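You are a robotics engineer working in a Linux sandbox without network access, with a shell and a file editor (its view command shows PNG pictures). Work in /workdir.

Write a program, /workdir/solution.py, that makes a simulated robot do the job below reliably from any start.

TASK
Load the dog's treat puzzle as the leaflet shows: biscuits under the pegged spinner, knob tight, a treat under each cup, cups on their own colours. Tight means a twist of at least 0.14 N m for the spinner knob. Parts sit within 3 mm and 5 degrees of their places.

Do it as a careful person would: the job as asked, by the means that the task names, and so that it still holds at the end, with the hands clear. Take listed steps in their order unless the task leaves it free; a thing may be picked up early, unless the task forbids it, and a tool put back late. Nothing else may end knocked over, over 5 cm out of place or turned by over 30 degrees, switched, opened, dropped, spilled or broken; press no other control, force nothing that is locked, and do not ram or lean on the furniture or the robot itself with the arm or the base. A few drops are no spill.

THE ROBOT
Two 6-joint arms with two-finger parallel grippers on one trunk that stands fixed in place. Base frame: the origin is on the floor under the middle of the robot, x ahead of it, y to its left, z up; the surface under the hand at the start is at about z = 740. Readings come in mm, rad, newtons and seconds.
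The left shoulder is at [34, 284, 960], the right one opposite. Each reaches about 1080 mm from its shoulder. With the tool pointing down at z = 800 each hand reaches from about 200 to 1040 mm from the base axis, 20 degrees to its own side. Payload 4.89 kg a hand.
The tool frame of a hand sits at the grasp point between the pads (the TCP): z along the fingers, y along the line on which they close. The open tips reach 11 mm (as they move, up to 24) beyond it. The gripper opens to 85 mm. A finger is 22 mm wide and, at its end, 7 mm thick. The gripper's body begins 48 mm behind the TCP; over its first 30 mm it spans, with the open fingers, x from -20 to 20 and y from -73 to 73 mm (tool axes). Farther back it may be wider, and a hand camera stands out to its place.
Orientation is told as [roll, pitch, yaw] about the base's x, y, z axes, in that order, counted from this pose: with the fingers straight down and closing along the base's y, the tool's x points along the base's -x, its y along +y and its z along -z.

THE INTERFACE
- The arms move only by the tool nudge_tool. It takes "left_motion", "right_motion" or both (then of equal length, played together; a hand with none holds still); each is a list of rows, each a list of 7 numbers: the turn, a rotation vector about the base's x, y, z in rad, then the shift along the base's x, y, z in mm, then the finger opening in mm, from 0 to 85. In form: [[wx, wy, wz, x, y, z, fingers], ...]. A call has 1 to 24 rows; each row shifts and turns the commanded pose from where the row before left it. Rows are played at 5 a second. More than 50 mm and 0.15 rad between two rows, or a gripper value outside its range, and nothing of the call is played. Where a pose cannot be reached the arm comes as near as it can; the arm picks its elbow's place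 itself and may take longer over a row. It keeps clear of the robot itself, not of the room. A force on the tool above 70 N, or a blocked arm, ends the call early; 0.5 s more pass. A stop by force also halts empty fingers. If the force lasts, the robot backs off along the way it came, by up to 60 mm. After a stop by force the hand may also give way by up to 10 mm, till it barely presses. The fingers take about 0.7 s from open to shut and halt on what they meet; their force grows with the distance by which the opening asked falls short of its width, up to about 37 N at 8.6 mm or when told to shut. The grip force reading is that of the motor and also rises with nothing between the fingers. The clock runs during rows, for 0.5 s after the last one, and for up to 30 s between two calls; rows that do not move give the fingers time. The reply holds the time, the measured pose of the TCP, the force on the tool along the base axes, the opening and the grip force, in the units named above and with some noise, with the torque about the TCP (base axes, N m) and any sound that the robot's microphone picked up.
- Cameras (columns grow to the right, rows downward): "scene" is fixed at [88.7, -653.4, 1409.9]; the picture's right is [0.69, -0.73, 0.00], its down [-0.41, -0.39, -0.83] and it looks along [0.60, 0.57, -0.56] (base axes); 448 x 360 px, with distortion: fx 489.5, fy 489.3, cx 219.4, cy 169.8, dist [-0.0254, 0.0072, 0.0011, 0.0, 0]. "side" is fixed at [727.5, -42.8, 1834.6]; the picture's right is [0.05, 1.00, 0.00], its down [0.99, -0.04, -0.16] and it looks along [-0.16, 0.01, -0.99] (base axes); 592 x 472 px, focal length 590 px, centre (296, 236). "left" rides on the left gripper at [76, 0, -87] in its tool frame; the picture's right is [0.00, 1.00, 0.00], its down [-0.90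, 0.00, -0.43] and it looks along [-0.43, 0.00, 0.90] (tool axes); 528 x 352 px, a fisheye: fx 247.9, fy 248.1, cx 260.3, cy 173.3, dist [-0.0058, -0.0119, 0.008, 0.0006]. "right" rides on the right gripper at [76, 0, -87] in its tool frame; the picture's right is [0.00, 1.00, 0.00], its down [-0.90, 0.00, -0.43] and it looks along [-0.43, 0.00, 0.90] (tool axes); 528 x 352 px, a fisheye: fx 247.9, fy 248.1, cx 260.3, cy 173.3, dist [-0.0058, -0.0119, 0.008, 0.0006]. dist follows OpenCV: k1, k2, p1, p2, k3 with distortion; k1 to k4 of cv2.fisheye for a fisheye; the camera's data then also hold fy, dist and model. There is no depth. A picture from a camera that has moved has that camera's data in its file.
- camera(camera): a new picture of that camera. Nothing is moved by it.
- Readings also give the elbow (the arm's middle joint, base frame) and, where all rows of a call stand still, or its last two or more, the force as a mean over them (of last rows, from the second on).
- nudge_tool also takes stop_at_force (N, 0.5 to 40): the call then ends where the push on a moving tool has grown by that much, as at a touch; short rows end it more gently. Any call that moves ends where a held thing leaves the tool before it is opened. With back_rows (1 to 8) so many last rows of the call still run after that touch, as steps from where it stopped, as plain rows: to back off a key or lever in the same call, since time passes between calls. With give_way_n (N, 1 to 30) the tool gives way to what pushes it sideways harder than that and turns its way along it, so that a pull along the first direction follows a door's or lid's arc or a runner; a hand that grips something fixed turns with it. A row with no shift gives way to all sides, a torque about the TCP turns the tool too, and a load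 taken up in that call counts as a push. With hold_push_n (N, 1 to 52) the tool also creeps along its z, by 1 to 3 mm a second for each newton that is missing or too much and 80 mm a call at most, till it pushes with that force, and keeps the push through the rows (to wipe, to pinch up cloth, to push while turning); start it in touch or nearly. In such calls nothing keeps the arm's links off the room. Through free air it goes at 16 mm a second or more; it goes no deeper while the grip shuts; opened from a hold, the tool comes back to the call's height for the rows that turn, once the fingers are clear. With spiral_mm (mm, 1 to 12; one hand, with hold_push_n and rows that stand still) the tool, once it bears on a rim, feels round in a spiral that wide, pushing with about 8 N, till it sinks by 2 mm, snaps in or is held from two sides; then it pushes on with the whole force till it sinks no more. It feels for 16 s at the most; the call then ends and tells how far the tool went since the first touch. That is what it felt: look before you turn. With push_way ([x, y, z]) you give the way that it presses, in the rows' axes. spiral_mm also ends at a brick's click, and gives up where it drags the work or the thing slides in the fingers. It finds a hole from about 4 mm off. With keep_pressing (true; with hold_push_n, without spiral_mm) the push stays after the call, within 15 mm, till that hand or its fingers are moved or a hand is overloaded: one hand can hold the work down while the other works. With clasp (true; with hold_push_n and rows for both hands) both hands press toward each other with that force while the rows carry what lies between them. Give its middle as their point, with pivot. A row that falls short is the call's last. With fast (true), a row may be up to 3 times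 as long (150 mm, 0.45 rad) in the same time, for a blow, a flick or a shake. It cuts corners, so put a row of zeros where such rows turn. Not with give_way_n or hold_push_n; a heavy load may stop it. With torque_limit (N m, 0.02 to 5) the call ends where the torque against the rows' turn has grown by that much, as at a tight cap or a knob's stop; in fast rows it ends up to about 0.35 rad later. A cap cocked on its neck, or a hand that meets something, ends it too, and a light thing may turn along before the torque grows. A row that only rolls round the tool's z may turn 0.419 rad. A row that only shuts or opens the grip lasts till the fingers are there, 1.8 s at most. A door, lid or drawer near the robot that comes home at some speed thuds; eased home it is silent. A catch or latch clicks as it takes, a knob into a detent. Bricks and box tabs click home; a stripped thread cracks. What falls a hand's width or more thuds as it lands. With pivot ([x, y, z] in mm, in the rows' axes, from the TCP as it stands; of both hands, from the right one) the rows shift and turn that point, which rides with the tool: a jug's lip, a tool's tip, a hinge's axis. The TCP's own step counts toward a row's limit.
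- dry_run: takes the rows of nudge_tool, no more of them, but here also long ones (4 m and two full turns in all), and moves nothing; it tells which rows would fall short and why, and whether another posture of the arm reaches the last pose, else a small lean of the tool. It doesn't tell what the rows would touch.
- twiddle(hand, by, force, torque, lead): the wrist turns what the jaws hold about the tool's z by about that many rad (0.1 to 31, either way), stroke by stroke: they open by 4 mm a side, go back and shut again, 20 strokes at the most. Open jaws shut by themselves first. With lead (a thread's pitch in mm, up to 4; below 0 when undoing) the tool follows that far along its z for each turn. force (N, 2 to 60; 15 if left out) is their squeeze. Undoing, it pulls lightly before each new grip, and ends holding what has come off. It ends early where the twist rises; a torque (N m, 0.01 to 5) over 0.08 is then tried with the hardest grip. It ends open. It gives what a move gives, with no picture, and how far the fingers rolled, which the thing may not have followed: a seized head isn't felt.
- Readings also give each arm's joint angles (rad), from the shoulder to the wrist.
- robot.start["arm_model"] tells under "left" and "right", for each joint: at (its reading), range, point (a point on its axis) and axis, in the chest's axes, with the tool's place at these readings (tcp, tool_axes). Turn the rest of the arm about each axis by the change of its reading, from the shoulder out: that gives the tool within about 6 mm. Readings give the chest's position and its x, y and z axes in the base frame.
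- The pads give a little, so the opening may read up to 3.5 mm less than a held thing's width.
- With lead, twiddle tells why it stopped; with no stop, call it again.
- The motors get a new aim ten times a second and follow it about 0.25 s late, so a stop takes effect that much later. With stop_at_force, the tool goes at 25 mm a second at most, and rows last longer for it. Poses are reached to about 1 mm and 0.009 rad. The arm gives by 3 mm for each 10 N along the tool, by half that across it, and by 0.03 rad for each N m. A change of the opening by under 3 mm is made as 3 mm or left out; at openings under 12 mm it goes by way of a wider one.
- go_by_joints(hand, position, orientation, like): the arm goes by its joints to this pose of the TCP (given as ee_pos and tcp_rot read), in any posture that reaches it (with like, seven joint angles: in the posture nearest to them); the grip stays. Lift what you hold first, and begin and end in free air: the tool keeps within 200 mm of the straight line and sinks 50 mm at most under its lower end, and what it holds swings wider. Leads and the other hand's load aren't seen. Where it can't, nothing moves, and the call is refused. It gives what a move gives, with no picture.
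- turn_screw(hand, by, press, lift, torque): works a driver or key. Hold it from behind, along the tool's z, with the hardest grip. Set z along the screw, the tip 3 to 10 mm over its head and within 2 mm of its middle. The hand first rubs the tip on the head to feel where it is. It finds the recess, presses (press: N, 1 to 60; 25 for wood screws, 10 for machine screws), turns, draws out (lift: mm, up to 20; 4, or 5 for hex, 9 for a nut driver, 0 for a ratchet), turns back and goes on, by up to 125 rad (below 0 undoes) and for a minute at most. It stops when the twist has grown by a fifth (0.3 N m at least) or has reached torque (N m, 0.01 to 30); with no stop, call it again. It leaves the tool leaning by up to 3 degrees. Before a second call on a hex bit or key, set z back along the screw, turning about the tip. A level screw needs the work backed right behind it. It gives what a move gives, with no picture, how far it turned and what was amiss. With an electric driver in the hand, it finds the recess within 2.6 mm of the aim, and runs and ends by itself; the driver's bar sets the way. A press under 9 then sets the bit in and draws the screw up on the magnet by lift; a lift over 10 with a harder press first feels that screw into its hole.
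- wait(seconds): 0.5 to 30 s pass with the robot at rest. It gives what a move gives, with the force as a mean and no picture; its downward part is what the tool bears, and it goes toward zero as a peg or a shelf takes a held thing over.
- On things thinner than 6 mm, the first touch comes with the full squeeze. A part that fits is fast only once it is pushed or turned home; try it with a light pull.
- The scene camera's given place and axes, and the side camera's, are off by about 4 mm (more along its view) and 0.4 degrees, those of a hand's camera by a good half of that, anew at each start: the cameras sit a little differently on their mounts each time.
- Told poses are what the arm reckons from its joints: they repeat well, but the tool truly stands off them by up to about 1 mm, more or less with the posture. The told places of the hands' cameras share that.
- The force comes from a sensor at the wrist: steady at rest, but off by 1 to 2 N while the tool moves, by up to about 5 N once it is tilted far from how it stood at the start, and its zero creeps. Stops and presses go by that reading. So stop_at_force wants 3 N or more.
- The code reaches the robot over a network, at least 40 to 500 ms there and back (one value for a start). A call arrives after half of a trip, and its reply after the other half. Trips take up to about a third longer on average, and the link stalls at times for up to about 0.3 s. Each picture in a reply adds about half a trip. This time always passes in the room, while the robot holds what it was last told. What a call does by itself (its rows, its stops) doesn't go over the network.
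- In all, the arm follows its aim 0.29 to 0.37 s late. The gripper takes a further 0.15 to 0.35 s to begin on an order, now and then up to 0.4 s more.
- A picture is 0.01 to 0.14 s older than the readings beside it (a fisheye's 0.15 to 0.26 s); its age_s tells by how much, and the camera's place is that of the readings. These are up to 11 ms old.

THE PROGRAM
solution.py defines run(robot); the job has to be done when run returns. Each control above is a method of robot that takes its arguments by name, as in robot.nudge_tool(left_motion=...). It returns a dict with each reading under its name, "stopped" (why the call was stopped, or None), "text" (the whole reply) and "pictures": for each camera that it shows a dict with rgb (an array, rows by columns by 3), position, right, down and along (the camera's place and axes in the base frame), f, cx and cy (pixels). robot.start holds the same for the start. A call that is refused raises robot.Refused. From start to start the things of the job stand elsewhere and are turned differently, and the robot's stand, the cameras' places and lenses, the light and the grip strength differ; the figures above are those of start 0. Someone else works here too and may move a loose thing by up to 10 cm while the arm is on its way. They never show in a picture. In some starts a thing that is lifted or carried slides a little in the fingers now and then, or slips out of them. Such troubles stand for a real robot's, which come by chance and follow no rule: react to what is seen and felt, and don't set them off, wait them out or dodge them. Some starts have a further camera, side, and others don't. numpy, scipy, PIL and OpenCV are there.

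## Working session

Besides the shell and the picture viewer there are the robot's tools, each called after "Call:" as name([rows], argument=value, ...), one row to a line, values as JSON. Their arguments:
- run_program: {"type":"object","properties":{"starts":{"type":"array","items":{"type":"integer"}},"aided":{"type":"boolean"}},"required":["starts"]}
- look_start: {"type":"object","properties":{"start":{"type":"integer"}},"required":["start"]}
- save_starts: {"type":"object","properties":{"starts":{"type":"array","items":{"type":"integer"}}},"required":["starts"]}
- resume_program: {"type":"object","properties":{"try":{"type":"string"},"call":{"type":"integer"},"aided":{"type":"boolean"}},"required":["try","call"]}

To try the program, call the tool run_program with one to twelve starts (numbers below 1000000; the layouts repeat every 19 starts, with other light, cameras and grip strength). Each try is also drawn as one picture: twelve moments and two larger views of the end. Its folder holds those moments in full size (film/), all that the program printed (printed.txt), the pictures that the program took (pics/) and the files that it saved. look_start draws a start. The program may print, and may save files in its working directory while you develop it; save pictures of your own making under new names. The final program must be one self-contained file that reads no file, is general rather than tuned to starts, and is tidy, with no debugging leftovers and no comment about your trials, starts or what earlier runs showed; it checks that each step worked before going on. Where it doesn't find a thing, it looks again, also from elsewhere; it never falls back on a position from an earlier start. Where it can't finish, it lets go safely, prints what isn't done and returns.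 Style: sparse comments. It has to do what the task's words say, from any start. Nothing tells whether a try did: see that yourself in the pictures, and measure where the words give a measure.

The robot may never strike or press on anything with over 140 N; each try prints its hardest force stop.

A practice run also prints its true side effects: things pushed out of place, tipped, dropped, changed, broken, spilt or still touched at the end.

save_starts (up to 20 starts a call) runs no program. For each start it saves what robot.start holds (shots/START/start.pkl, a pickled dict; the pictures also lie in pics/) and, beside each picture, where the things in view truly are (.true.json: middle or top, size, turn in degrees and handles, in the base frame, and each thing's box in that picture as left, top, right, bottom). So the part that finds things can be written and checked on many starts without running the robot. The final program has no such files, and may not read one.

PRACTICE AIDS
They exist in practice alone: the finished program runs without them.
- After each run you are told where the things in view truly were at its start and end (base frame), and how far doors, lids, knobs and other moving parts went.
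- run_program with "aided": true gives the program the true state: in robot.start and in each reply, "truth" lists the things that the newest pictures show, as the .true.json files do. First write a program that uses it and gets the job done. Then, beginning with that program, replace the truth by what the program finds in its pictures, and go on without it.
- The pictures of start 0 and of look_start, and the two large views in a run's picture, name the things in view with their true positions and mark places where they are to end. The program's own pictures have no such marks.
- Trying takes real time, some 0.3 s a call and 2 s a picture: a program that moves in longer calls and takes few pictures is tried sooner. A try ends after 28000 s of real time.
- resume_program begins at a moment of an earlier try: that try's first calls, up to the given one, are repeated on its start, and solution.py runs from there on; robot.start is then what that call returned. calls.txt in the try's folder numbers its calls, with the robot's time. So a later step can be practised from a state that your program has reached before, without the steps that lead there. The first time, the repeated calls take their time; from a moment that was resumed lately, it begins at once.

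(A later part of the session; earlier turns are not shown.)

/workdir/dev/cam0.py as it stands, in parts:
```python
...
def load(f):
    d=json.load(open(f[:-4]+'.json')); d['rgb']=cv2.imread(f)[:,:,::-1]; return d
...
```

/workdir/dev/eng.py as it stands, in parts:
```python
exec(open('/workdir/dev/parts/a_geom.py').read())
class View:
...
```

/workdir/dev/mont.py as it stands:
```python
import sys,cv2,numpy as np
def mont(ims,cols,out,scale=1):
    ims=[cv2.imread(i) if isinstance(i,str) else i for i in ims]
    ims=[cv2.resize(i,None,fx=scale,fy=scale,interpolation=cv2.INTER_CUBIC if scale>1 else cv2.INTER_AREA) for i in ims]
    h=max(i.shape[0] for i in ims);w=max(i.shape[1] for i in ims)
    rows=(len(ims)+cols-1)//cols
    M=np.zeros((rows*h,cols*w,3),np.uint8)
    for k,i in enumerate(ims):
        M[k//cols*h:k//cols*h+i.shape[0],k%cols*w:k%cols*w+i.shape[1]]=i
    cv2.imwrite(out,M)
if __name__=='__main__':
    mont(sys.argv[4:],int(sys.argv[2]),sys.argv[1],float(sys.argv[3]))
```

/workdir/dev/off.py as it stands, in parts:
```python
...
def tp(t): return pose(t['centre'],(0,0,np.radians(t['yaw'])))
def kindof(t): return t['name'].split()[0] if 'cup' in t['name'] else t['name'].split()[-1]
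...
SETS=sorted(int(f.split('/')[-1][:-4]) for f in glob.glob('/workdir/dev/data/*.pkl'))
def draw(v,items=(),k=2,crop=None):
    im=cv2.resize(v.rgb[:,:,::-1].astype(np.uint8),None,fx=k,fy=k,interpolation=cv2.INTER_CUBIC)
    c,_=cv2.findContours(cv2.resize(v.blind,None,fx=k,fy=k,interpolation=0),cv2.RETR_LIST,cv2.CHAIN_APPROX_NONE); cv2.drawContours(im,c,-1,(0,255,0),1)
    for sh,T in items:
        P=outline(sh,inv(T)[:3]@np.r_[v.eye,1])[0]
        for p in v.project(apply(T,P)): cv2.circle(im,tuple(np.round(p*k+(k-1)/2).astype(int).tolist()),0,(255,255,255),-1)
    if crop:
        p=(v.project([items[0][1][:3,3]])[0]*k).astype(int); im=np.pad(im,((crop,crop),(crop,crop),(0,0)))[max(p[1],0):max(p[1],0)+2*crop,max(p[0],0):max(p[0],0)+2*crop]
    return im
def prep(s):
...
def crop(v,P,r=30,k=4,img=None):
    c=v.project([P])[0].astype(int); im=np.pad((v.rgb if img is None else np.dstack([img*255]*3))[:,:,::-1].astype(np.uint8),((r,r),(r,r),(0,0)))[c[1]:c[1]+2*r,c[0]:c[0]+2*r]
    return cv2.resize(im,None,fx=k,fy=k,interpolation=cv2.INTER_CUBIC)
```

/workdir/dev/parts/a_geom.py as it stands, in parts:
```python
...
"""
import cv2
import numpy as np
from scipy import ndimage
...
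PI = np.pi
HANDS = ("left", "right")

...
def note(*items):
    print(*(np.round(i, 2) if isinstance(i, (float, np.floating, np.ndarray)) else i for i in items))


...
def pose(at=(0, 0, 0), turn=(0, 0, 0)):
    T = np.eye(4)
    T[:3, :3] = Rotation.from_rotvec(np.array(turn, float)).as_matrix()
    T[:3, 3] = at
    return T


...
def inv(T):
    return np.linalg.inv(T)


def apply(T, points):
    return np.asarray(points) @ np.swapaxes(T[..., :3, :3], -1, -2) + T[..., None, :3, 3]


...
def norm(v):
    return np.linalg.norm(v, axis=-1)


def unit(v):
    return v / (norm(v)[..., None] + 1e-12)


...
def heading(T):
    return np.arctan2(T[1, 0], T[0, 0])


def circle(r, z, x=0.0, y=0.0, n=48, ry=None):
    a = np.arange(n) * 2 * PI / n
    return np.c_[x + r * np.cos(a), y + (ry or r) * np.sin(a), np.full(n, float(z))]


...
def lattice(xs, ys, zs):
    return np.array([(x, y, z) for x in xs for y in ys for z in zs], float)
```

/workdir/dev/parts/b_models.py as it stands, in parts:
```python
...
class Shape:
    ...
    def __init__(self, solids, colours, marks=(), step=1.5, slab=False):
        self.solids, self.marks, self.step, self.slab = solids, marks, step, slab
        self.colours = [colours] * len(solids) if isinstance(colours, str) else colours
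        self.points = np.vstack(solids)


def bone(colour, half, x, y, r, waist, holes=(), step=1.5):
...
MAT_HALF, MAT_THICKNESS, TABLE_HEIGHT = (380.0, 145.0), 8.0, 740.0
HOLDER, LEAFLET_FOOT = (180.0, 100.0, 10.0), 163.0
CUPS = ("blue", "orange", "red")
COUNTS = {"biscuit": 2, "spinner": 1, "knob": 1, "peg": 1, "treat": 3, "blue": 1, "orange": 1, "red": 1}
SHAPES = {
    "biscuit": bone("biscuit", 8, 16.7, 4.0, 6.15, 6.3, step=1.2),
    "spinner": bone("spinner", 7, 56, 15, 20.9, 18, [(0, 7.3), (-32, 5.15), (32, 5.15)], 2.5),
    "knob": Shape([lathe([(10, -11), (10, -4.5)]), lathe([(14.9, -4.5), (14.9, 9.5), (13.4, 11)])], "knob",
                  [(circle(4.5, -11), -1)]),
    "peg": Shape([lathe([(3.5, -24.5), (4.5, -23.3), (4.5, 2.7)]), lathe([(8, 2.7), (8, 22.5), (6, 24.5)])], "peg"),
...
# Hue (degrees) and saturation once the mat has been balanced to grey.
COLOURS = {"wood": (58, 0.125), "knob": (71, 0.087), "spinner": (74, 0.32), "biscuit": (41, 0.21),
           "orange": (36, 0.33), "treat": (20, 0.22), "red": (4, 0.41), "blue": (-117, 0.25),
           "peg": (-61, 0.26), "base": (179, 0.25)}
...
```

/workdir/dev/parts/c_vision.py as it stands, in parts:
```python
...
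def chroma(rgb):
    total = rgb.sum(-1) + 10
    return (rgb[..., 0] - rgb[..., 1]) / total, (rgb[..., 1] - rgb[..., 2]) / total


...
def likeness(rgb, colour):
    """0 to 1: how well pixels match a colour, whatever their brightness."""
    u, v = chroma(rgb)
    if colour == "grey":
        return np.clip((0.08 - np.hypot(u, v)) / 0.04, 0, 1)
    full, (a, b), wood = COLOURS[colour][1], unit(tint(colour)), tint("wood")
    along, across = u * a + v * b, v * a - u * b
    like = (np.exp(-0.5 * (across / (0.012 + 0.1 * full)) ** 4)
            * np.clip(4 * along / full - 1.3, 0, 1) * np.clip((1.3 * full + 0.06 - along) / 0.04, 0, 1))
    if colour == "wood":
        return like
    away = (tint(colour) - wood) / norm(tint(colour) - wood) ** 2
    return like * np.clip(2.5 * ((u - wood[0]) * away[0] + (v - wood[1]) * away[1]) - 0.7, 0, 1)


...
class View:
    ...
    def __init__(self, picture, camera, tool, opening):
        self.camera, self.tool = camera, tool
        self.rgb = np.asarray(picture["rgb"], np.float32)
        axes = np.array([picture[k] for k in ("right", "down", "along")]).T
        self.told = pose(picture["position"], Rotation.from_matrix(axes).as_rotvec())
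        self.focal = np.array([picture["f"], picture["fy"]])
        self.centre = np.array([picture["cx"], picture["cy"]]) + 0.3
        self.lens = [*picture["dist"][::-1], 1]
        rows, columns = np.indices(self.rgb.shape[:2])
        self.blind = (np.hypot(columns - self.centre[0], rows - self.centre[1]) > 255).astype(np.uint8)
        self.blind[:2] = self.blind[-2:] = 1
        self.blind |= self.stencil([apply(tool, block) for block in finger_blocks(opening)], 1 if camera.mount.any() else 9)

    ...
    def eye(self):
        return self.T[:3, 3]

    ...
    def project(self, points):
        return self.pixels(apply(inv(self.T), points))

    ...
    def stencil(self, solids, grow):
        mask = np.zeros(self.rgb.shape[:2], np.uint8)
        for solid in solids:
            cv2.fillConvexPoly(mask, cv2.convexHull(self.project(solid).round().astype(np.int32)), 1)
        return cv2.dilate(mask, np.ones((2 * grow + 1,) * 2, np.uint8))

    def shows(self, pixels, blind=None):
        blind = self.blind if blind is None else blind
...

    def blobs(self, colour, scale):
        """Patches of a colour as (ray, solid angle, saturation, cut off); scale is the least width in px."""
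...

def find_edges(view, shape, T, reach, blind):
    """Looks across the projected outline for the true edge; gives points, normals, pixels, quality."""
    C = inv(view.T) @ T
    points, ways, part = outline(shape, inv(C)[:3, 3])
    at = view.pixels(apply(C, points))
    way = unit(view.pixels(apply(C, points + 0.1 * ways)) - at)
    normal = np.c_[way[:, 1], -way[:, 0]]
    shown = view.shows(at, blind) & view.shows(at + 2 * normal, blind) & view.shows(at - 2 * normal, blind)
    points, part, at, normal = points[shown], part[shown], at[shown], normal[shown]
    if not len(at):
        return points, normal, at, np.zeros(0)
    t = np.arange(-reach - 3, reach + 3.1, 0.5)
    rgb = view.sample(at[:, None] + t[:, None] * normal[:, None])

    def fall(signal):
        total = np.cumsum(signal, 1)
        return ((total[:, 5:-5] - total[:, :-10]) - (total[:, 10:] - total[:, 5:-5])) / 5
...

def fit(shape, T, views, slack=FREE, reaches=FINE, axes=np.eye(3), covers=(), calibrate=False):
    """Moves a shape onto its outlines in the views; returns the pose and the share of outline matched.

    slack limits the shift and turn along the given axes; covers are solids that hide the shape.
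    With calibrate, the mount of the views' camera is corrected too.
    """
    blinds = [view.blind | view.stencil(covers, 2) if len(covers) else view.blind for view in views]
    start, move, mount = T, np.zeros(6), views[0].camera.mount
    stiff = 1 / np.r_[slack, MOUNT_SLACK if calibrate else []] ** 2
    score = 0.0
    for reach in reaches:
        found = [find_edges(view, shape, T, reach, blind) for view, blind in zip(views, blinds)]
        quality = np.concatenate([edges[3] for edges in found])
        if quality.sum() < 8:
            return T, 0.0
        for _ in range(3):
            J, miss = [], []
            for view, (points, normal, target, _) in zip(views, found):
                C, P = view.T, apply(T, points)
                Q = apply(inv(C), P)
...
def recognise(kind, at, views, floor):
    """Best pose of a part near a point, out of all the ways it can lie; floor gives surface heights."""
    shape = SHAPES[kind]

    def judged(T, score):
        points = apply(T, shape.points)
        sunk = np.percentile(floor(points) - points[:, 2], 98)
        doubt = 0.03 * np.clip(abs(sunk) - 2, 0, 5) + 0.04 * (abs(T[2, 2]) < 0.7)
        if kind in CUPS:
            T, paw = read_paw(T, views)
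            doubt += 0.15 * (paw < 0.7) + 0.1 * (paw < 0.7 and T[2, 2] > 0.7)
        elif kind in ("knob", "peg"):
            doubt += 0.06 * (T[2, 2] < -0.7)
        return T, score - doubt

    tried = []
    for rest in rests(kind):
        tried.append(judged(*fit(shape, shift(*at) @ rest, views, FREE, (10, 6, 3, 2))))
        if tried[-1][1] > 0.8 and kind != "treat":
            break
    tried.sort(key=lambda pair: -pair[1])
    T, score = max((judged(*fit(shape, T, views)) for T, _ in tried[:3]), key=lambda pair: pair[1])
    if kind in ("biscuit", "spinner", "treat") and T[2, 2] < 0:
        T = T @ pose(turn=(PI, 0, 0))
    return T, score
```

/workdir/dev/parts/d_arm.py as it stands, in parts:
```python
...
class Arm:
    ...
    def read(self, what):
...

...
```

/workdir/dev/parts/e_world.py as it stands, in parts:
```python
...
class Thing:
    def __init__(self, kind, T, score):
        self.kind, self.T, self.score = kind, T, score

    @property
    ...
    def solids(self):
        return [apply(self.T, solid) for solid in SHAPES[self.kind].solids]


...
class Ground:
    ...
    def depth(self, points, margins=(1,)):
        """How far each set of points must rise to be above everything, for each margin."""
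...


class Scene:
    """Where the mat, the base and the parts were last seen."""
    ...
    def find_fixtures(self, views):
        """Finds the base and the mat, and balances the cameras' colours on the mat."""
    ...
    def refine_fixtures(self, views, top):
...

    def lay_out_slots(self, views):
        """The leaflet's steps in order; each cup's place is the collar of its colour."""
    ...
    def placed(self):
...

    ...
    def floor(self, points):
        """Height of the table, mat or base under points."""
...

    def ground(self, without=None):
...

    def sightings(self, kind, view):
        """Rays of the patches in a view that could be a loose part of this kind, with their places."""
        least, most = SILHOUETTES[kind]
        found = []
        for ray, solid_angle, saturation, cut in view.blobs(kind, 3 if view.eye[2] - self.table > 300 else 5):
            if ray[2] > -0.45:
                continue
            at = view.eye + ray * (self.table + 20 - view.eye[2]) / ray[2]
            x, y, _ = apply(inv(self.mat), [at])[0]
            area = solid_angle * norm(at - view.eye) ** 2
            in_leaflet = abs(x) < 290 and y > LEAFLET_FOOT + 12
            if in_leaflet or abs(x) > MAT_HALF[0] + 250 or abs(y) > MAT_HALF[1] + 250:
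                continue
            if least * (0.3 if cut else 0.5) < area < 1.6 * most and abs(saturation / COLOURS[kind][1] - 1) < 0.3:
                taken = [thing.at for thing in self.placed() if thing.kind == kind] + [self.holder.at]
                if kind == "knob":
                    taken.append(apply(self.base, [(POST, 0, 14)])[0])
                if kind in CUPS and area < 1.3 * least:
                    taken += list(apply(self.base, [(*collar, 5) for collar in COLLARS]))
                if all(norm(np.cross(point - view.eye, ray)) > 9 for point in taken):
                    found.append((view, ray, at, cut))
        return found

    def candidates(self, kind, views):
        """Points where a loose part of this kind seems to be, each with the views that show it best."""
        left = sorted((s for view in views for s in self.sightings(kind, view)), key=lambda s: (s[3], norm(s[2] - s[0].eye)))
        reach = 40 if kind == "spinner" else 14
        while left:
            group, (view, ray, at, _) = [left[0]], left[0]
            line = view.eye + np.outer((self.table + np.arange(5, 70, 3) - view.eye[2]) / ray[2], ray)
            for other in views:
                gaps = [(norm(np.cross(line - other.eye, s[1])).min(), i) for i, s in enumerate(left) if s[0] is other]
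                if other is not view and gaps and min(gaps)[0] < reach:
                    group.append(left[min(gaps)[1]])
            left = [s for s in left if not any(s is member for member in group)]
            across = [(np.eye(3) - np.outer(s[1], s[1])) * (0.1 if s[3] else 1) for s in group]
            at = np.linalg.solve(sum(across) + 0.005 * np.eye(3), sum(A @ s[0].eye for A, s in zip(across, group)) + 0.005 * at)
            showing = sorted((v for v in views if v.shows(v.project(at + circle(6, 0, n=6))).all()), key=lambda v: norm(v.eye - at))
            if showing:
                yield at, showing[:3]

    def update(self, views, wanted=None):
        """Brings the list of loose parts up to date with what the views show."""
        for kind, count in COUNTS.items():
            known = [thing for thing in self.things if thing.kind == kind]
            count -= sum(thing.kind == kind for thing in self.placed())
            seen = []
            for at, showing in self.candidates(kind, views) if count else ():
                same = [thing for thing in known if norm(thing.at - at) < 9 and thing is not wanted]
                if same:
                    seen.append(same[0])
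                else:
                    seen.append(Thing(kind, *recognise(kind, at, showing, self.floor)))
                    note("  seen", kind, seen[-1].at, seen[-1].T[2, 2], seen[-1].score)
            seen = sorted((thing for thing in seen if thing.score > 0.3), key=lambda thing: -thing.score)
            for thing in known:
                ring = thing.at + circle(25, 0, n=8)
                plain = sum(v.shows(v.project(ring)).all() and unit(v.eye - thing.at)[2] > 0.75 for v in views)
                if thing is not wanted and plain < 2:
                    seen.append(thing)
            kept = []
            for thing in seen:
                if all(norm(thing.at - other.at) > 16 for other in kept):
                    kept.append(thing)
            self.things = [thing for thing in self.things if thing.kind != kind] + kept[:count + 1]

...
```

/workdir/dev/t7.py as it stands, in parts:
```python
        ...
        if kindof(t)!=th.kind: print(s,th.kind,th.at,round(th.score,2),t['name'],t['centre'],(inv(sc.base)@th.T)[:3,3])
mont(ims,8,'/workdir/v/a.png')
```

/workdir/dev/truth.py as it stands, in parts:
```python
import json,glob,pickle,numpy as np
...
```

```bash
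cd /workdir/dev; cat > t9.py <<'E'
from off import *
PX={}
for s in SETS:
    log,cams,tr=prep(s)
    sv=[e['v'] for e in log if e['tag']=='survey']
    sc=Scene(); g={h:cams[h].gain.copy() for h in HANDS}; sc.find_fixtures(sv); sc.refine_fixtures(sv,776)
    for h in HANDS: cams[h].gain[:]=g[h]
    for e in log:
        v=e['v']
        if e['tag'][0]=='part':
            t=[t for t in tr if t['name']==e['tag'][1] and norm(np.array(t['centre'])-e['tag'][2])<3]
            if not t or t[0]['tilt']: continue
            kind=kindof(t[0]); T=tp(t[0])
            m=v.stencil([apply(T,sd) for sd in SHAPES[kind].solids],0); m=cv2.erode(m,np.ones((5,5),np.uint8))
            PX.setdefault(kind,[]).append((s,v.rgb[(m>0)&(v.blind==0)],v.camera.gain))
        elif e['tag']=='calib':
            for kind,P in (('wood',apply(sc.mat,lattice(np.arange(-350,350,4),[-165,-160,-155],[-8]))),('holder',apply(sc.holder.T,circle(8.5,10))),('base',apply(sc.base,lattice(np.arange(40,70,2),np.arange(-40,40,2),[0])))):
                g_=v.project(P); k=v.shows(g_); q=g_[k].round().astype(int)
                PX.setdefault(kind,[]).append((s,v.rgb[q[:,1],q[:,0]],v.camera.gain))
pickle.dump(PX,open('px.pkl','wb'))
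E
python t9.py; cat > t10.py <<'E'
from off import *
PX=pickle.load(open('px.pkl','rb'))
for knee,d in ((255,1),(170,150),(200,60),(190,100)):
    print('==',knee,d)
    for kind,L in PX.items():
        raw=np.vstack([p for s,p,g in L]); px=np.vstack([(p+np.maximum(p-knee,0)**2/d)*g for s,p,g in L])
        u,w=chroma(px); h=np.degrees(np.arctan2(w,u)); sat=np.hypot(u,w); k=sat>0.45*COLOURS.get(kind,(0,.1))[1]
        if kind=='base': h=h%360
        o=f'{kind[:4]:4}:'
        for lo,hi in ((40,120),(120,170),(170,210),(210,235),(235,245),(245,300)):
            q=k&(raw.max(1)>=lo)&(raw.max(1)<hi)
            o+=f' |'+(f'{np.percentile(h[q],10):4.0f} {np.percentile(h[q],90):4.0f} {100*np.percentile(sat[q],10):2.0f}-{100*np.percentile(sat[q],90):2.0f}' if q.sum()>30 else ' '*15)
        if kind in('orange','wood','holder','knob','biscuit','spinner') or knee==255: print(o)
E
python t10.py
```

```text
== 255 1
wood: |-170  132 12-30 |  49   58 10-13 |  37   59  9-22 |  33   75  7-34 |                |  32   46  8-28
hold: |                |  54   60  9-12 |  54   60  9-12 |  56   63  9-11 |  56   65  8-11 |  59   64  9-11
base: | 177  181 19-25 | 177  180 18-26 |                |                |                |               
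bisc: |  35   43 18-27 |  37   41 19-23 |  39   43 19-22 |  39   43 18-21 |  40   45 16-19 |  43   55 12-17
peg : | -63  -56 19-28 | -63  -59 23-28 | -62  -58 21-28 | -62  -58 16-27 | -61  -58 17-26 | -61  -54 12-20
knob: |  62   71  7-12 |  65   70  8-10 |  64   70  8- 9 |  66   72  6- 9 |  68   76  5- 8 |  74   84  4- 7
trea: |  17   22 20-24 |  17   21 20-24 |  18   20 18-22 |  18   22 18-20 |                |               
red : |   1    6 23-42 |   2    7 33-46 |   3    6 35-45 |   2    5 31-44 |   2    4 27-44 |   1    5 20-40
oran: |  24   35 19-30 |  26   35 24-35 |  33   38 27-36 |  35   40 22-34 |  37   45 18-33 |  38   45 20-33
blue: |-117 -109 14-25 |-118 -113 20-27 |-119 -115 21-26 |-119 -112 13-25 |-120 -112 12-25 |-121 -115 12-21
spin: |  60   71 21-41 |  71   73 30-35 |  71   73 30-34 |  71   74 29-33 |  76   80 25-28 |  76   81 22-27
== 170 150
wood: |-170  132 12-30 |  49   58 10-13 |  36   59 10-22 |  29   70  9-34 |                |  26   52  6-33
hold: |                |  54   60  9-12 |  50   59  9-12 |  44   57 11-13 |  41   59 11-13 |  50   57 12-14
bisc: |  35   43 18-27 |  37   41 19-23 |  37   41 19-23 |  33   38 20-22 |  31   34 20-22 |  31   41 16-22
knob: |  62   71  7-12 |  65   70  8-10 |  62   69  8- 9 |  61   71  8-11 |  67   80  6-11 |  75   86  7-10
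oran: |  24   35 19-30 |  26   35 24-35 |  32   36 27-37 |  30   35 22-37 |  29   36 19-37 |  29   33 21-37
spin: |  60   71 21-41 |  71   73 30-35 |  68   72 30-34 |  65   69 29-34 |  69   75 26-29 |  69   79 24-28
== 200 60
wood: |-170  132 12-30 |  49   58 10-13 |  37   59  9-22 |  30   72  8-34 |                |  21   56  7-32
hold: |                |  54   60  9-12 |  54   60  9-12 |  46   57 10-12 |  39   53 11-13 |  39   50 12-14
bisc: |  35   43 18-27 |  37   41 19-23 |  39   43 19-22 |  36   41 19-21 |  32   36 19-21 |  30   35 17-21
knob: |  62   71  7-12 |  65   70  8-10 |  64   70  8- 9 |  61   69  7-10 |  62   81  6-10 |  74   88  8-11
oran: |  24   35 19-30 |  26   35 24-35 |  33   38 27-36 |  32   37 22-36 |  30   37 19-36 |  29   33 20-37
spin: |  60   71 21-41 |  71   73 30-35 |  71   73 30-34 |  68   72 29-33 |  68   73 25-28 |  65   77 23-28
== 190 100
wood: |-170  132 12-30 |  49   58 10-13 |  37   59  9-22 |  30   71  8-34 |                |  24   55  6-32
hold: |                |  54   60  9-12 |  53   60  9-12 |  47   57 10-12 |  40   57 10-13 |  45   54 12-13
bisc: |  35   43 18-27 |  37   41 19-23 |  39   43 19-22 |  35   40 19-21 |  32   36 19-21 |  32   39 16-21
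knob: |  62   71  7-12 |  65   70  8-10 |  64   69  8- 9 |  61   70  7-10 |  65   80  6-10 |  75   87  7-10
oran: |  24   35 19-30 |  26   35 24-35 |  33   37 27-36 |  32   37 22-36 |  31   38 19-36 |  30   35 20-37
spin: |  60   71 21-41 |  71   73 30-35 |  71   73 30-34 |  67   71 29-33 |  69   74 25-29 |  68   78 23-28
```

```bash
cd /workdir/dev; df -h /workdir | tail -1; du -sh /workdir/runs; python - <<'E'
import re
def sub(f,a,b,n=1):
    s=open(f).read(); assert a in s,(f,a); open(f,'w').write(s.replace(a,b) if n==0 else s.replace(a,b,n))
sub('parts/a_geom.py','import cv2\n','from functools import lru_cache\nfrom itertools import product\n\nimport cv2\n')
sub('parts/b_models.py','(180.0, 100.0, 10.0)','(189.4, 95.2, 10.0)')
sub('parts/b_models.py','"orange": (36, 0.33)','"orange": (34, 0.32)')
sub('parts/b_models.py','"biscuit": (41, 0.21)','"biscuit": (40, 0.21)')
sub('parts/b_models.py','"knob": (71, 0.087), "spinner": (74, 0.32)','"knob": (70, 0.087), "spinner": (72, 0.32)')
sub('parts/b_models.py','''        self.points = np.vstack(solids)
''','''        self.points = np.vstack(solids)
        self.core = np.ptp(self.points, axis=0).min() / 2
''')
sub('parts/c_vision.py','''        self.rgb = np.asarray(picture["rgb"], np.float32)
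''','''        self.rgb = np.array(picture["rgb"], np.float32)
        self.rgb += np.maximum(self.rgb - 190, 0) ** 2 / 130  # undoes the squeezing of highlights
''')
sub('parts/c_vision.py','def find_edges(view, shape, T, reach, blind):','def find_edges(view, shape, T, reach, blind, ground):')
sub('parts/c_vision.py','''    points, part, at, normal = points[shown]''','''    if ground:
        shown &= ground.depth(apply(T, points)[:, None], (0,))[0] < 4
    points, part, at, normal = points[shown]''')
sub('parts/c_vision.py','covers=(), calibrate=False):','covers=(), ground=None, calibrate=False):')
sub('parts/c_vision.py','covers are solids that hide the shape.','covers and ground hide parts of the shape.')
sub('parts/c_vision.py','find_edges(view, shape, T, reach, blind) for','find_edges(view, shape, T, reach, blind, ground) for')
sub('parts/c_vision.py','''    T, score = max((judged(*fit(shape, T, views)) for T, _ in tried[:3]), key=lambda pair: pair[1])
    if kind in ("biscuit", "spinner", "treat") and T[2, 2] < 0:
        T = T @ pose(turn=(PI, 0, 0))
    return T, score
''','''    return max((judged(*fit(shape, T, views)) for T, _ in tried[:3]), key=lambda pair: pair[1])
''')
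s=open('parts/e_world.py').read()
a=s.index('    def update(self'); 
s=s[:a]+'''    def identify(self, kind, at, views):
        T, score = recognise(kind, at, views, self.floor)
        # Where both faces look alike, the top is the upper one, or on a toppled part the outer one.
        x, y, _ = apply(inv(self.mat), [T[:3, 3]])[0] / (*MAT_HALF, 1)
        outward = self.mat[:3, 0] * x if abs(x) > abs(y) else self.mat[:3, 1] * y
        if kind in REVERSIBLE and T[:3, 2] @ (UP + 0.3 * unit(outward)) < 0:
            T = T @ pose(turn=(PI, 0, 0))
        note("  seen", kind, T[:3, 3], T[2, 2], score)
        return Thing(kind, T, score)

    def update(self, views, wanted=None):
        """Brings the list of loose parts up to date with what the views show."""
        seen = []
        for kind in {slot.kind: None for slot in self.slots if not slot.thing}:
            for at, showing in self.candidates(kind, views):
                same = [t for t in self.things if t.kind == kind and t is not wanted and norm(t.at - at) < 9]
                seen.append(same[0] if same else self.identify(kind, at, showing))
        seen = sorted((thing for thing in seen if thing.score > 0.42), key=lambda thing: -thing.score)
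        for thing in self.things:
            ring = thing.at + circle(25, 0, n=8)
            plain = sum(v.shows(v.project(ring)).all() and unit(v.eye - thing.at)[2] > 0.75 for v in views)
            if thing is not wanted and plain < 2:
                seen.append(thing)
        self.things = []
        for thing in seen:
            others = self.things + self.placed() + [self.holder]
            apart = all(norm(thing.at - t.at) > 0.85 * (thing.shape.core + t.shape.core) for t in others)
            if apart and sum(t.kind == thing.kind for t in others) <= COUNTS[thing.kind]:
                self.things.append(thing)

    def settle(self, thing):
        """Sets a part that stands flat on the mat or the table to that surface's known height."""
        floors = self.floor(apply(thing.T, thing.shape.points))
        z = floors.max() - thing.shape.points[:, 2].min()
        if thing.T[2, 2] > np.cos(0.17 if np.ptp(floors) == 0 else 0.06) and abs(thing.at[2] - z) < 3.5:
            thing.T, thing.level = pose((*thing.at[:2], z), (0, 0, heading(thing.T))), True
'''
s=s.replace('''        self.kind, self.T, self.score = kind, T, score
''','''        self.kind, self.shape, self.T, self.score = kind, SHAPES[kind], T, score
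        self.level = False
''').replace('for solid in SHAPES[self.kind].solids]','for solid in self.shape.solids]').replace('def __init__(self, kind, T, score):','def __init__(self, kind, T, score=1.0):')
open('parts/e_world.py','w').write(s)
sub('parts/b_models.py','COUNTS = {','REVERSIBLE = ("biscuit", "spinner", "treat")\nCOUNTS = {')
sub('parts/a_geom.py','HANDS = (','UP = np.array([0.0, 0.0, 1.0])\nHANDS = (')
E
sed -i 's/v.rgb\[:,:,::-1\].astype(np.uint8)/np.clip(v.rgb[:,:,::-1],0,255).astype(np.uint8)/; s/np.pad((v.rgb if img/np.pad((np.clip(v.rgb,0,255) if img/' off.py; python t8.py
```

```text
/dev/vda        252G  1.9G   80G   3% /
216M	/workdir/runs
3 base [839.87   2.09 777.65] mat [830.19   1.77] -90.4 holder [188.61  95.03] 0.72 ['blue', 'orange', 'red'] 5.2 s
   12 knob 0.88; trea 0.87 t14/0; bisc 0.86; red 0.86; trea 0.84 t8/0; peg 0.82 d6; trea 0.82; oran 0.82; bisc 0.81; spin 0.79; blue 0.77 t179/0; bisc 0.50 d336 t61/0
   [12, 12, 12, 12, 13, 13, 13, 13, 13, 13, 13] bisc 0.78; bisc 0.77; spin 0.89; peg 0.93; knob 0.85; trea 0.89; red 0.81; trea 0.82; oran 0.81; trea 0.80; blue 0.80 6.5 s
4 base [789.81   8.43 775.93] mat [779.14   8.28] -90.1 holder [189.96  95.49] 0.73 ['blue', 'orange', 'red'] 4.1 s
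   11 trea 0.95; peg 0.94; spin 0.92; knob 0.91; bisc 0.89; trea 0.87; red 0.86; bisc 0.86; oran 0.86; blue 0.86; trea 0.79 t5/90
   [12, 12, 12, 12, 12, 12, 12, 12, 12, 12, 13] bisc 0.86; spin 0.88; knob 0.86; bisc 0.84; peg 0.93; trea 0.91; red 0.87; trea 0.78; oran 0.86; trea 0.96; blue 0.46 5.4 s
5 base [789.28  45.86 778.07] mat [779.8   46.03] -90.3 holder [188.94  94.79] 0.74 ['blue', 'orange', 'red'] 6.1 s
   11 trea 0.94; spin 0.93; red 0.91; blue 0.89; peg 0.86 d4; trea 0.85 d5; bisc 0.79; oran 0.78; knob 0.75 d4 t9/0; trea 0.75; bisc 0.74 t12/0
   [11, 12, 12, 12, 12, 12, 12, 12, 12, 12, 13] bisc 0.82; bisc 0.81; spin 0.85; trea 0.78; knob 0.76; peg 0.94; trea 0.87; red 0.89; oran 0.80; trea 0.94; blue 0.77 7.9 s
8 base [792.36  -5.87 776.67] mat [829.85 -42.4 ] -90.2 holder [189.51  95.41] 0.7 ['blue', 'orange', 'red'] 5.3 s
   11 spin 0.95; trea 0.94; blue 0.94; knob 0.93; peg 0.91 d4; trea 0.89 d4 t12/0; bisc 0.84; trea 0.79; bisc 0.77 d5; red 0.67; oran 0.60
   [11, 11, 11, 11, 11, 12, 12, 12, 12, 12, 12] bisc 0.82; bisc 0.81; spin 0.94; knob 0.92; peg 0.94; trea 0.88; red 0.69; trea 0.91; oran 0.85; trea 0.85; blue 0.88 6.7 s
9 base [795.88  24.64 777.78] mat [786.57  25.22] -89.1 holder [189.74  94.46] 0.74 ['blue', 'orange', 'red'] 6.2 s
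   11 knob 0.96; trea 0.95; trea 0.93; spin 0.92; trea 0.89; red 0.84; blue 0.84; bisc 0.82 d4; oran 0.82; bisc 0.81; peg 0.72
   [11, 11, 11, 11, 11, 11, 11, 11, 11, 11, 11] bisc 0.87; bisc 0.88; spin 0.90; blue 0.82; knob 0.94; peg 0.88; trea 0.85; red 0.91; trea 0.91; oran 0.91; trea 0.92 8.1 s
16 base [790.32  10.8  775.71] mat [779.57  10.75] -90.1 holder [189.69  95.47] 0.66 ['blue', 'orange', 'red'] 4.8 s
   12 spin 0.95; blue 0.91; trea 0.89; trea 0.88; peg 0.87; knob 0.84; red 0.82; bisc 0.80; trea 0.76 t89/0; bisc 0.76; oran 0.56 t177/0; bisc 0.44 d166 t84/0
   [12, 12, 12, 13, 12, 12, 12, 13, 13, 13, 13] bisc 0.76; spin 0.91; knob 0.75; bisc 0.74; peg 0.87; trea 0.95; red 0.87; trea 0.91; oran 0.62; trea 0.88; blue 0.81 7.4 s
17 base [789.47 111.66 776.  ] mat [778.94 111.08] -90.0 holder [189.37  94.9 ] 0.51 ['blue', 'orange', 'red'] 5.0 s
   12 trea 0.92; trea 0.89; red 0.87; spin 0.87; peg 0.86; trea 0.84 d4 t9/0; blue 0.84; knob 0.82; bisc 0.78; oran 0.70; bisc 0.62 t86/0; bisc 0.45 d395 t79/0
   [12, 12, 13, 13, 13, 13, 13, 13, 13, 13, 13] bisc 0.80; bisc 0.78; spin 0.83; peg 0.89; oran 0.55; knob 0.83; trea 0.88; red 0.91; trea 0.94; trea 0.91; blue 0.83 6.4 s
18 base [839.82 -39.92 776.98] mat [829.49 -40.31] -90.1 holder [189.24  95.6 ] 0.86 ['blue', 'orange', 'red'] 5.1 s
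   12 spin 0.95; trea 0.93; knob 0.92; blue 0.89; red 0.85; bisc 0.79 t12/0; oran 0.79; trea 0.75 t42/28; bisc 0.75; peg 0.73; trea 0.72; bisc 0.46 d156 t59/0
   [12, 12, 12, 12, 12, 12, 12, 12, 13, 13, 13] bisc 0.79; spin 0.90; knob 0.89; bisc 0.77 t9/0; peg 0.87; trea 0.80; red 0.86; trea 0.86; oran 0.77; trea 0.88; blue 0.87 6.2 s
```

```bash
cd /workdir/dev; cat > t11.py <<'E'
from off import *
import off,sys
off.note=lambda *a:None
ims=[]
for s in SETS:
    log,cams,tr=prep(s); sv=[e['v'] for e in log if e['tag']=='survey']
    for c in cams.values(): c.gain[:]=1
    sc=Scene(); sc.find_fixtures(sv); sc.refine_fixtures(sv,776); sc.lay_out_slots(sv); sc.update(sv); done=[]
    def ph(views):
        for th in sc.things:
            d=min(norm(th.at-t['centre']) for t in tr if kindof(t)==th.kind)
            if (d>8 or th.score<0.63) and th not in done:
                done.append(th); v=min((v for v in views),key=lambda v:norm(v.eye-th.at)+1000*(not v.shows(v.project([th.at]))[0]))
                im=draw(v,[(th.shape,th.T)],3,110); cv2.putText(im,f'{s} {th.kind} {th.score:.2f} z{th.at[2]:.0f}',(2,14),0,.5,(255,255,255),1); ims.append(im)
    ph(sv)
    P=[e for e in log if e['tag'][0]=='part']
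    for a,b in zip(P[::2],P[1::2]):
        w=min(sc.things,key=lambda th:norm(th.at-a['tag'][2])); sc.update([a['v'],b['v']],w); ph([a['v'],b['v']])
print(len(ims)); mont(ims[:36],6,'/workdir/v/a.png')
E
python t11.py
```

```text
30
```

View /workdir/v/a.png

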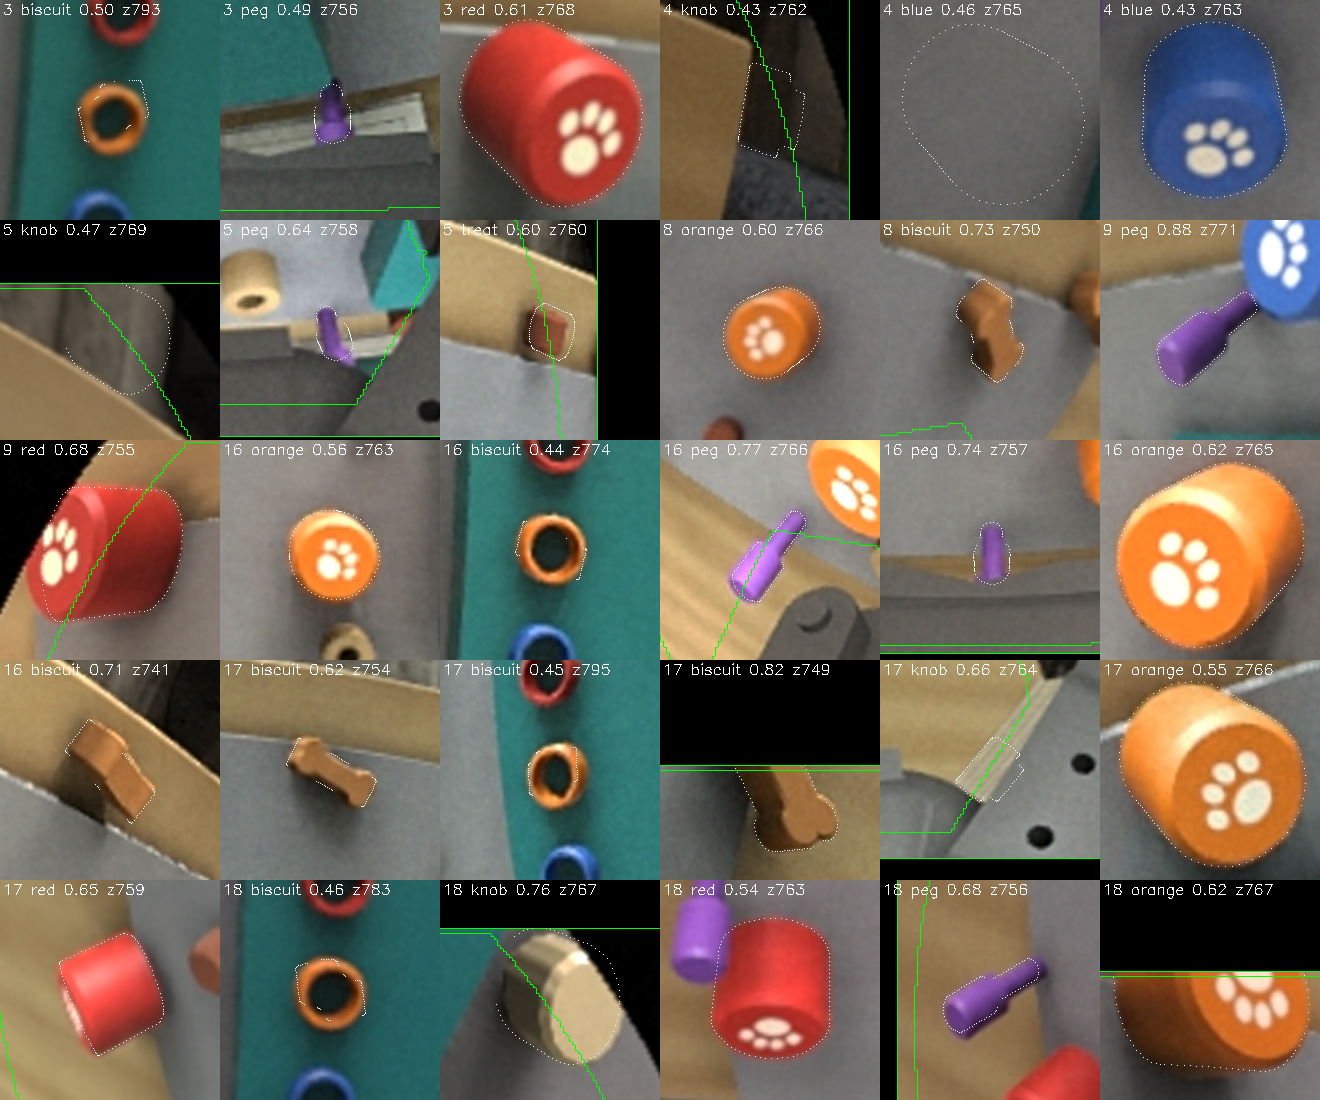

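```bash
cd /workdir/dev; cat > ed.py <<'E'
def sub(f,a,b,n=1):
    f='/workdir/dev/parts/'+f
    s=open(f).read(); assert a in s,(f,a); assert n==0 or s.count(a)==1,(f,a,s.count(a)); open(f,'w').write(s.replace(a,b))
def between(f,a,b,new):
    f='/workdir/dev/parts/'+f
    s=open(f).read(); i=s.index(a); j=s.index(b,i) if b else len(s); open(f,'w').write(s[:i]+new+s[j:])
E
python - <<'E'
from ed import *
sub('c_vision.py','''    full, (a, b), wood =''','''    if colour in CUPS:
        gloss = 1 + np.clip((rgb.min(-1) - 70) / 110, 0, 0.7) * (rgb.max(-1) > 215)
        u, v = gloss * u, gloss * v
    full, (a, b), wood =''')
sub('c_vision.py','self.blind[:2] = self.blind[-2:] = 1','self.blind[:2] = self.blind[-55:] = 1')
between('e_world.py','    def sightings(','    def candidates(','''    def sightings(self, kind, view):
        """Rays of the patches in a view that could be a loose part of this kind, with their places."""
        least, most = SILHOUETTES[kind]
        found = []
        for ray, solid_angle, saturation, cut in view.blobs(kind, 3 if view.eye[2] - self.table > 300 else 5):
            if ray[2] > -0.45:
                continue
            at = view.eye + ray * (self.table + 20 - view.eye[2]) / ray[2]
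            x, y, _ = apply(inv(self.mat), [at])[0]
            area = solid_angle * norm(at - view.eye) ** 2
            in_leaflet = abs(x) < 290 and y > LEAFLET_FOOT + 12
            if in_leaflet or abs(x) > MAT_HALF[0] + 250 or abs(y) > MAT_HALF[1] + 250:
                continue
            if least * (0.3 if cut else 0.5) < area < 1.6 * most and abs(saturation / COLOURS[kind][1] - 1) < 0.3:
                taken = [thing.at for thing in self.placed() if thing.kind == kind] + [self.holder.at]
                if kind == "knob":
                    taken.append(apply(self.base, [(POST, 0, 14)])[0])
                if kind == "biscuit" or kind in CUPS and area < 1.3 * least:
                    taken += list(apply(self.base, [(*collar, 5) for collar in COLLARS]))
                if all(norm(np.cross(point - view.eye, ray)) > 9 for point in taken):
                    found.append((view, ray, at, cut))
        return found

''')
between('e_world.py','    def candidates(','    def identify(','''    def candidates(self, kind, views, known):
        """Known parts seen again, and points where another seems to be with the views that show it best."""
        left = sorted((s for view in views for s in self.sightings(kind, view)), key=lambda s: (s[3], norm(s[2] - s[0].eye)))
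        reach = 40 if kind == "spinner" else 14
        again, new = [], []
        for thing in known:
            others = [s for s in left if norm(np.cross(thing.at - s[0].eye, s[1])) > (1.5 * reach if s[3] else 0.6 * reach)]
            again += [thing] * (len(others) < len(left))
            left = others
        while left:
            group, (view, ray, at, cut) = [left[0]], left[0]
            line = view.eye + np.outer((self.table + np.arange(5, 70, 3) - view.eye[2]) / ray[2], ray)
            for other in views:
                gaps = [(norm(np.cross(line - other.eye, s[1])).min(), i) for i, s in enumerate(left) if s[0] is other]
                if other is not view and gaps and min(gaps)[0] < reach:
                    group.append(left[min(gaps)[1]])
            left = [s for s in left if not any(s is member for member in group)]
            across = [(np.eye(3) - np.outer(s[1], s[1])) * (0.1 if s[3] else 1) for s in group]
            at = np.linalg.solve(sum(across) + 0.005 * np.eye(3), sum(A @ s[0].eye for A, s in zip(across, group)) + 0.005 * at)
            showing = sorted((v for v in views if v.shows(v.project(at + circle(6, 0, n=6))).all()), key=lambda v: norm(v.eye - at))
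            if len(showing) > cut:
                new.append((at, showing[:3]))
        return again, new

''')
sub('e_world.py','''            for at, showing in self.candidates(kind, views):
                same = [t for t in self.things if t.kind == kind and t is not wanted and norm(t.at - at) < 9]
                seen.append(same[0] if same else self.identify(kind, at, showing))
''','''            again, new = self.candidates(kind, views, [t for t in self.things if t.kind == kind and t is not wanted])
            seen += again + [self.identify(kind, *candidate) for candidate in new]
''')
E
python t8.py; python t11.py
```

```text
3 base [839.87   2.04 777.59] mat [830.17   1.72] -90.4 holder [188.63  95.04] 0.75 ['blue', 'orange', 'red'] 5.4 s
   11 oran 0.88; red 0.87; trea 0.87 t11/0; knob 0.86; bisc 0.86; trea 0.84 t7/0; peg 0.82 d5; trea 0.82; bisc 0.82; spin 0.79; blue 0.77 t179/0
   [11, 11, 11, 11, 11, 11, 11, 11, 11, 11, 11] bisc 0.78; bisc 0.76; spin 0.89; peg 0.93; knob 0.85; trea 0.89; red 0.82; trea 0.81; oran 0.87; trea 0.79; blue 0.84 6.8 s
4 base [789.81   8.43 775.93] mat [779.14   8.28] -90.1 holder [189.96  95.49] 0.73 ['blue', 'orange', 'red'] 4.7 s
   11 trea 0.95; peg 0.94; spin 0.92; knob 0.91; bisc 0.89; trea 0.87; red 0.86; bisc 0.86; oran 0.86; blue 0.86; trea 0.79 t5/90
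   [11, 11, 11, 11, 11, 11, 11, 11, 11, 11, 12] bisc 0.86; spin 0.88; knob 0.86; bisc 0.84; peg 0.93; trea 0.91; red 0.87; trea 0.78; oran 0.86; trea 0.96; blue 0.46 6.6 s
5 base [789.27  45.88 778.06] mat [779.78  46.03] -90.3 holder [188.94  94.78] 0.74 ['blue', 'orange', 'red'] 6.6 s
   11 trea 0.94; spin 0.93; red 0.92; oran 0.89; blue 0.86; trea 0.85 d5; peg 0.85 d4; bisc 0.79; trea 0.75; bisc 0.73 t12/0; knob 0.73 d4
   [11, 11, 11, 11, 11, 11, 11, 11, 11, 11, 11] bisc 0.82; bisc 0.81; spin 0.85; trea 0.78; knob 0.77; peg 0.95; trea 0.87; red 0.89; oran 0.82; trea 0.94; blue 0.77 7.0 s
8 base [792.34  -5.83 776.74] mat [829.89 -42.37] -90.2 holder [189.49  95.39] 0.71 ['blue', 'orange', 'red'] 5.9 s
   11 spin 0.95; trea 0.94; blue 0.93; knob 0.93; red 0.91; peg 0.90 d4; trea 0.89 d4 t11/0; oran 0.88; bisc 0.83; trea 0.81; bisc 0.77 d5
   [11, 11, 11, 11, 11, 11, 11, 11, 11, 11, 11] bisc 0.82; bisc 0.81; spin 0.94; knob 0.92; peg 0.94; trea 0.89; red 0.70; trea 0.90; oran 0.88; trea 0.86; blue 0.91 6.2 s
9 base [795.88  24.66 777.79] mat [786.57  25.23] -89.1 holder [189.73  94.47] 0.71 ['blue', 'orange', 'red'] 6.7 s
   11 knob 0.96; trea 0.95; trea 0.94; spin 0.92; trea 0.90; oran 0.88; red 0.86; blue 0.84; bisc 0.82 d4; bisc 0.80 d4; peg 0.79
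   [11, 11, 11, 11, 11, 11, 11, 11, 11, 11, 11] bisc 0.87; bisc 0.88; spin 0.89; blue 0.82; knob 0.94; peg 0.89; trea 0.85; red 0.91; trea 0.90; oran 0.91; trea 0.92 6.6 s
16 base [790.28  10.82 775.74] mat [779.57  10.79] -90.1 holder [189.81  95.55] 0.81 ['blue', 'orange', 'red'] 5.5 s
   11 spin 0.95; blue 0.91; red 0.88; trea 0.87; peg 0.87; trea 0.87; knob 0.84; bisc 0.80; trea 0.78; bisc 0.76; oran 0.58
   [11, 11, 11, 11, 11, 11, 11, 11, 11, 11, 11] bisc 0.76; spin 0.91; knob 0.74; bisc 0.73; peg 0.88; trea 0.95; red 0.87; trea 0.90; oran 0.72; trea 0.88; blue 0.82 8.2 s
17 base [789.48 111.59 775.77] mat [778.87 111.02] -90.0 holder [189.49  94.86] 0.42 ['blue', 'orange', 'red'] 6.6 s
   11 trea 0.91; red 0.90; trea 0.88; knob 0.88; peg 0.87; spin 0.87; trea 0.85 d4 t12/0; blue 0.82; bisc 0.78; bisc 0.64 t89/0; oran 0.54 d5 t178/0
   [11, 11, 11, 11, 11, 11, 11, 11, 11, 11, 11] bisc 0.80; bisc 0.78; spin 0.83; peg 0.90; oran 0.77; knob 0.82; trea 0.87; red 0.89; trea 0.93; trea 0.92; blue 0.83 7.6 s
18 base [839.82 -39.91 776.96] mat [829.48 -40.3 ] -90.1 holder [189.37  95.64] 0.81 ['blue', 'orange', 'red'] 6.3 s
   11 spin 0.95; trea 0.92 t7/0; knob 0.92; blue 0.89; oran 0.85; red 0.84; bisc 0.79 t12/0; bisc 0.76; trea 0.75 t42/28; peg 0.73; trea 0.62
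   [11, 11, 11, 11, 11, 11, 11, 11, 11, 11, 11] bisc 0.79; spin 0.90; knob 0.88; bisc 0.75 t8/0; peg 0.86; trea 0.81; red 0.85; trea 0.85; oran 0.86; trea 0.88; blue 0.87 6.5 s
5
```

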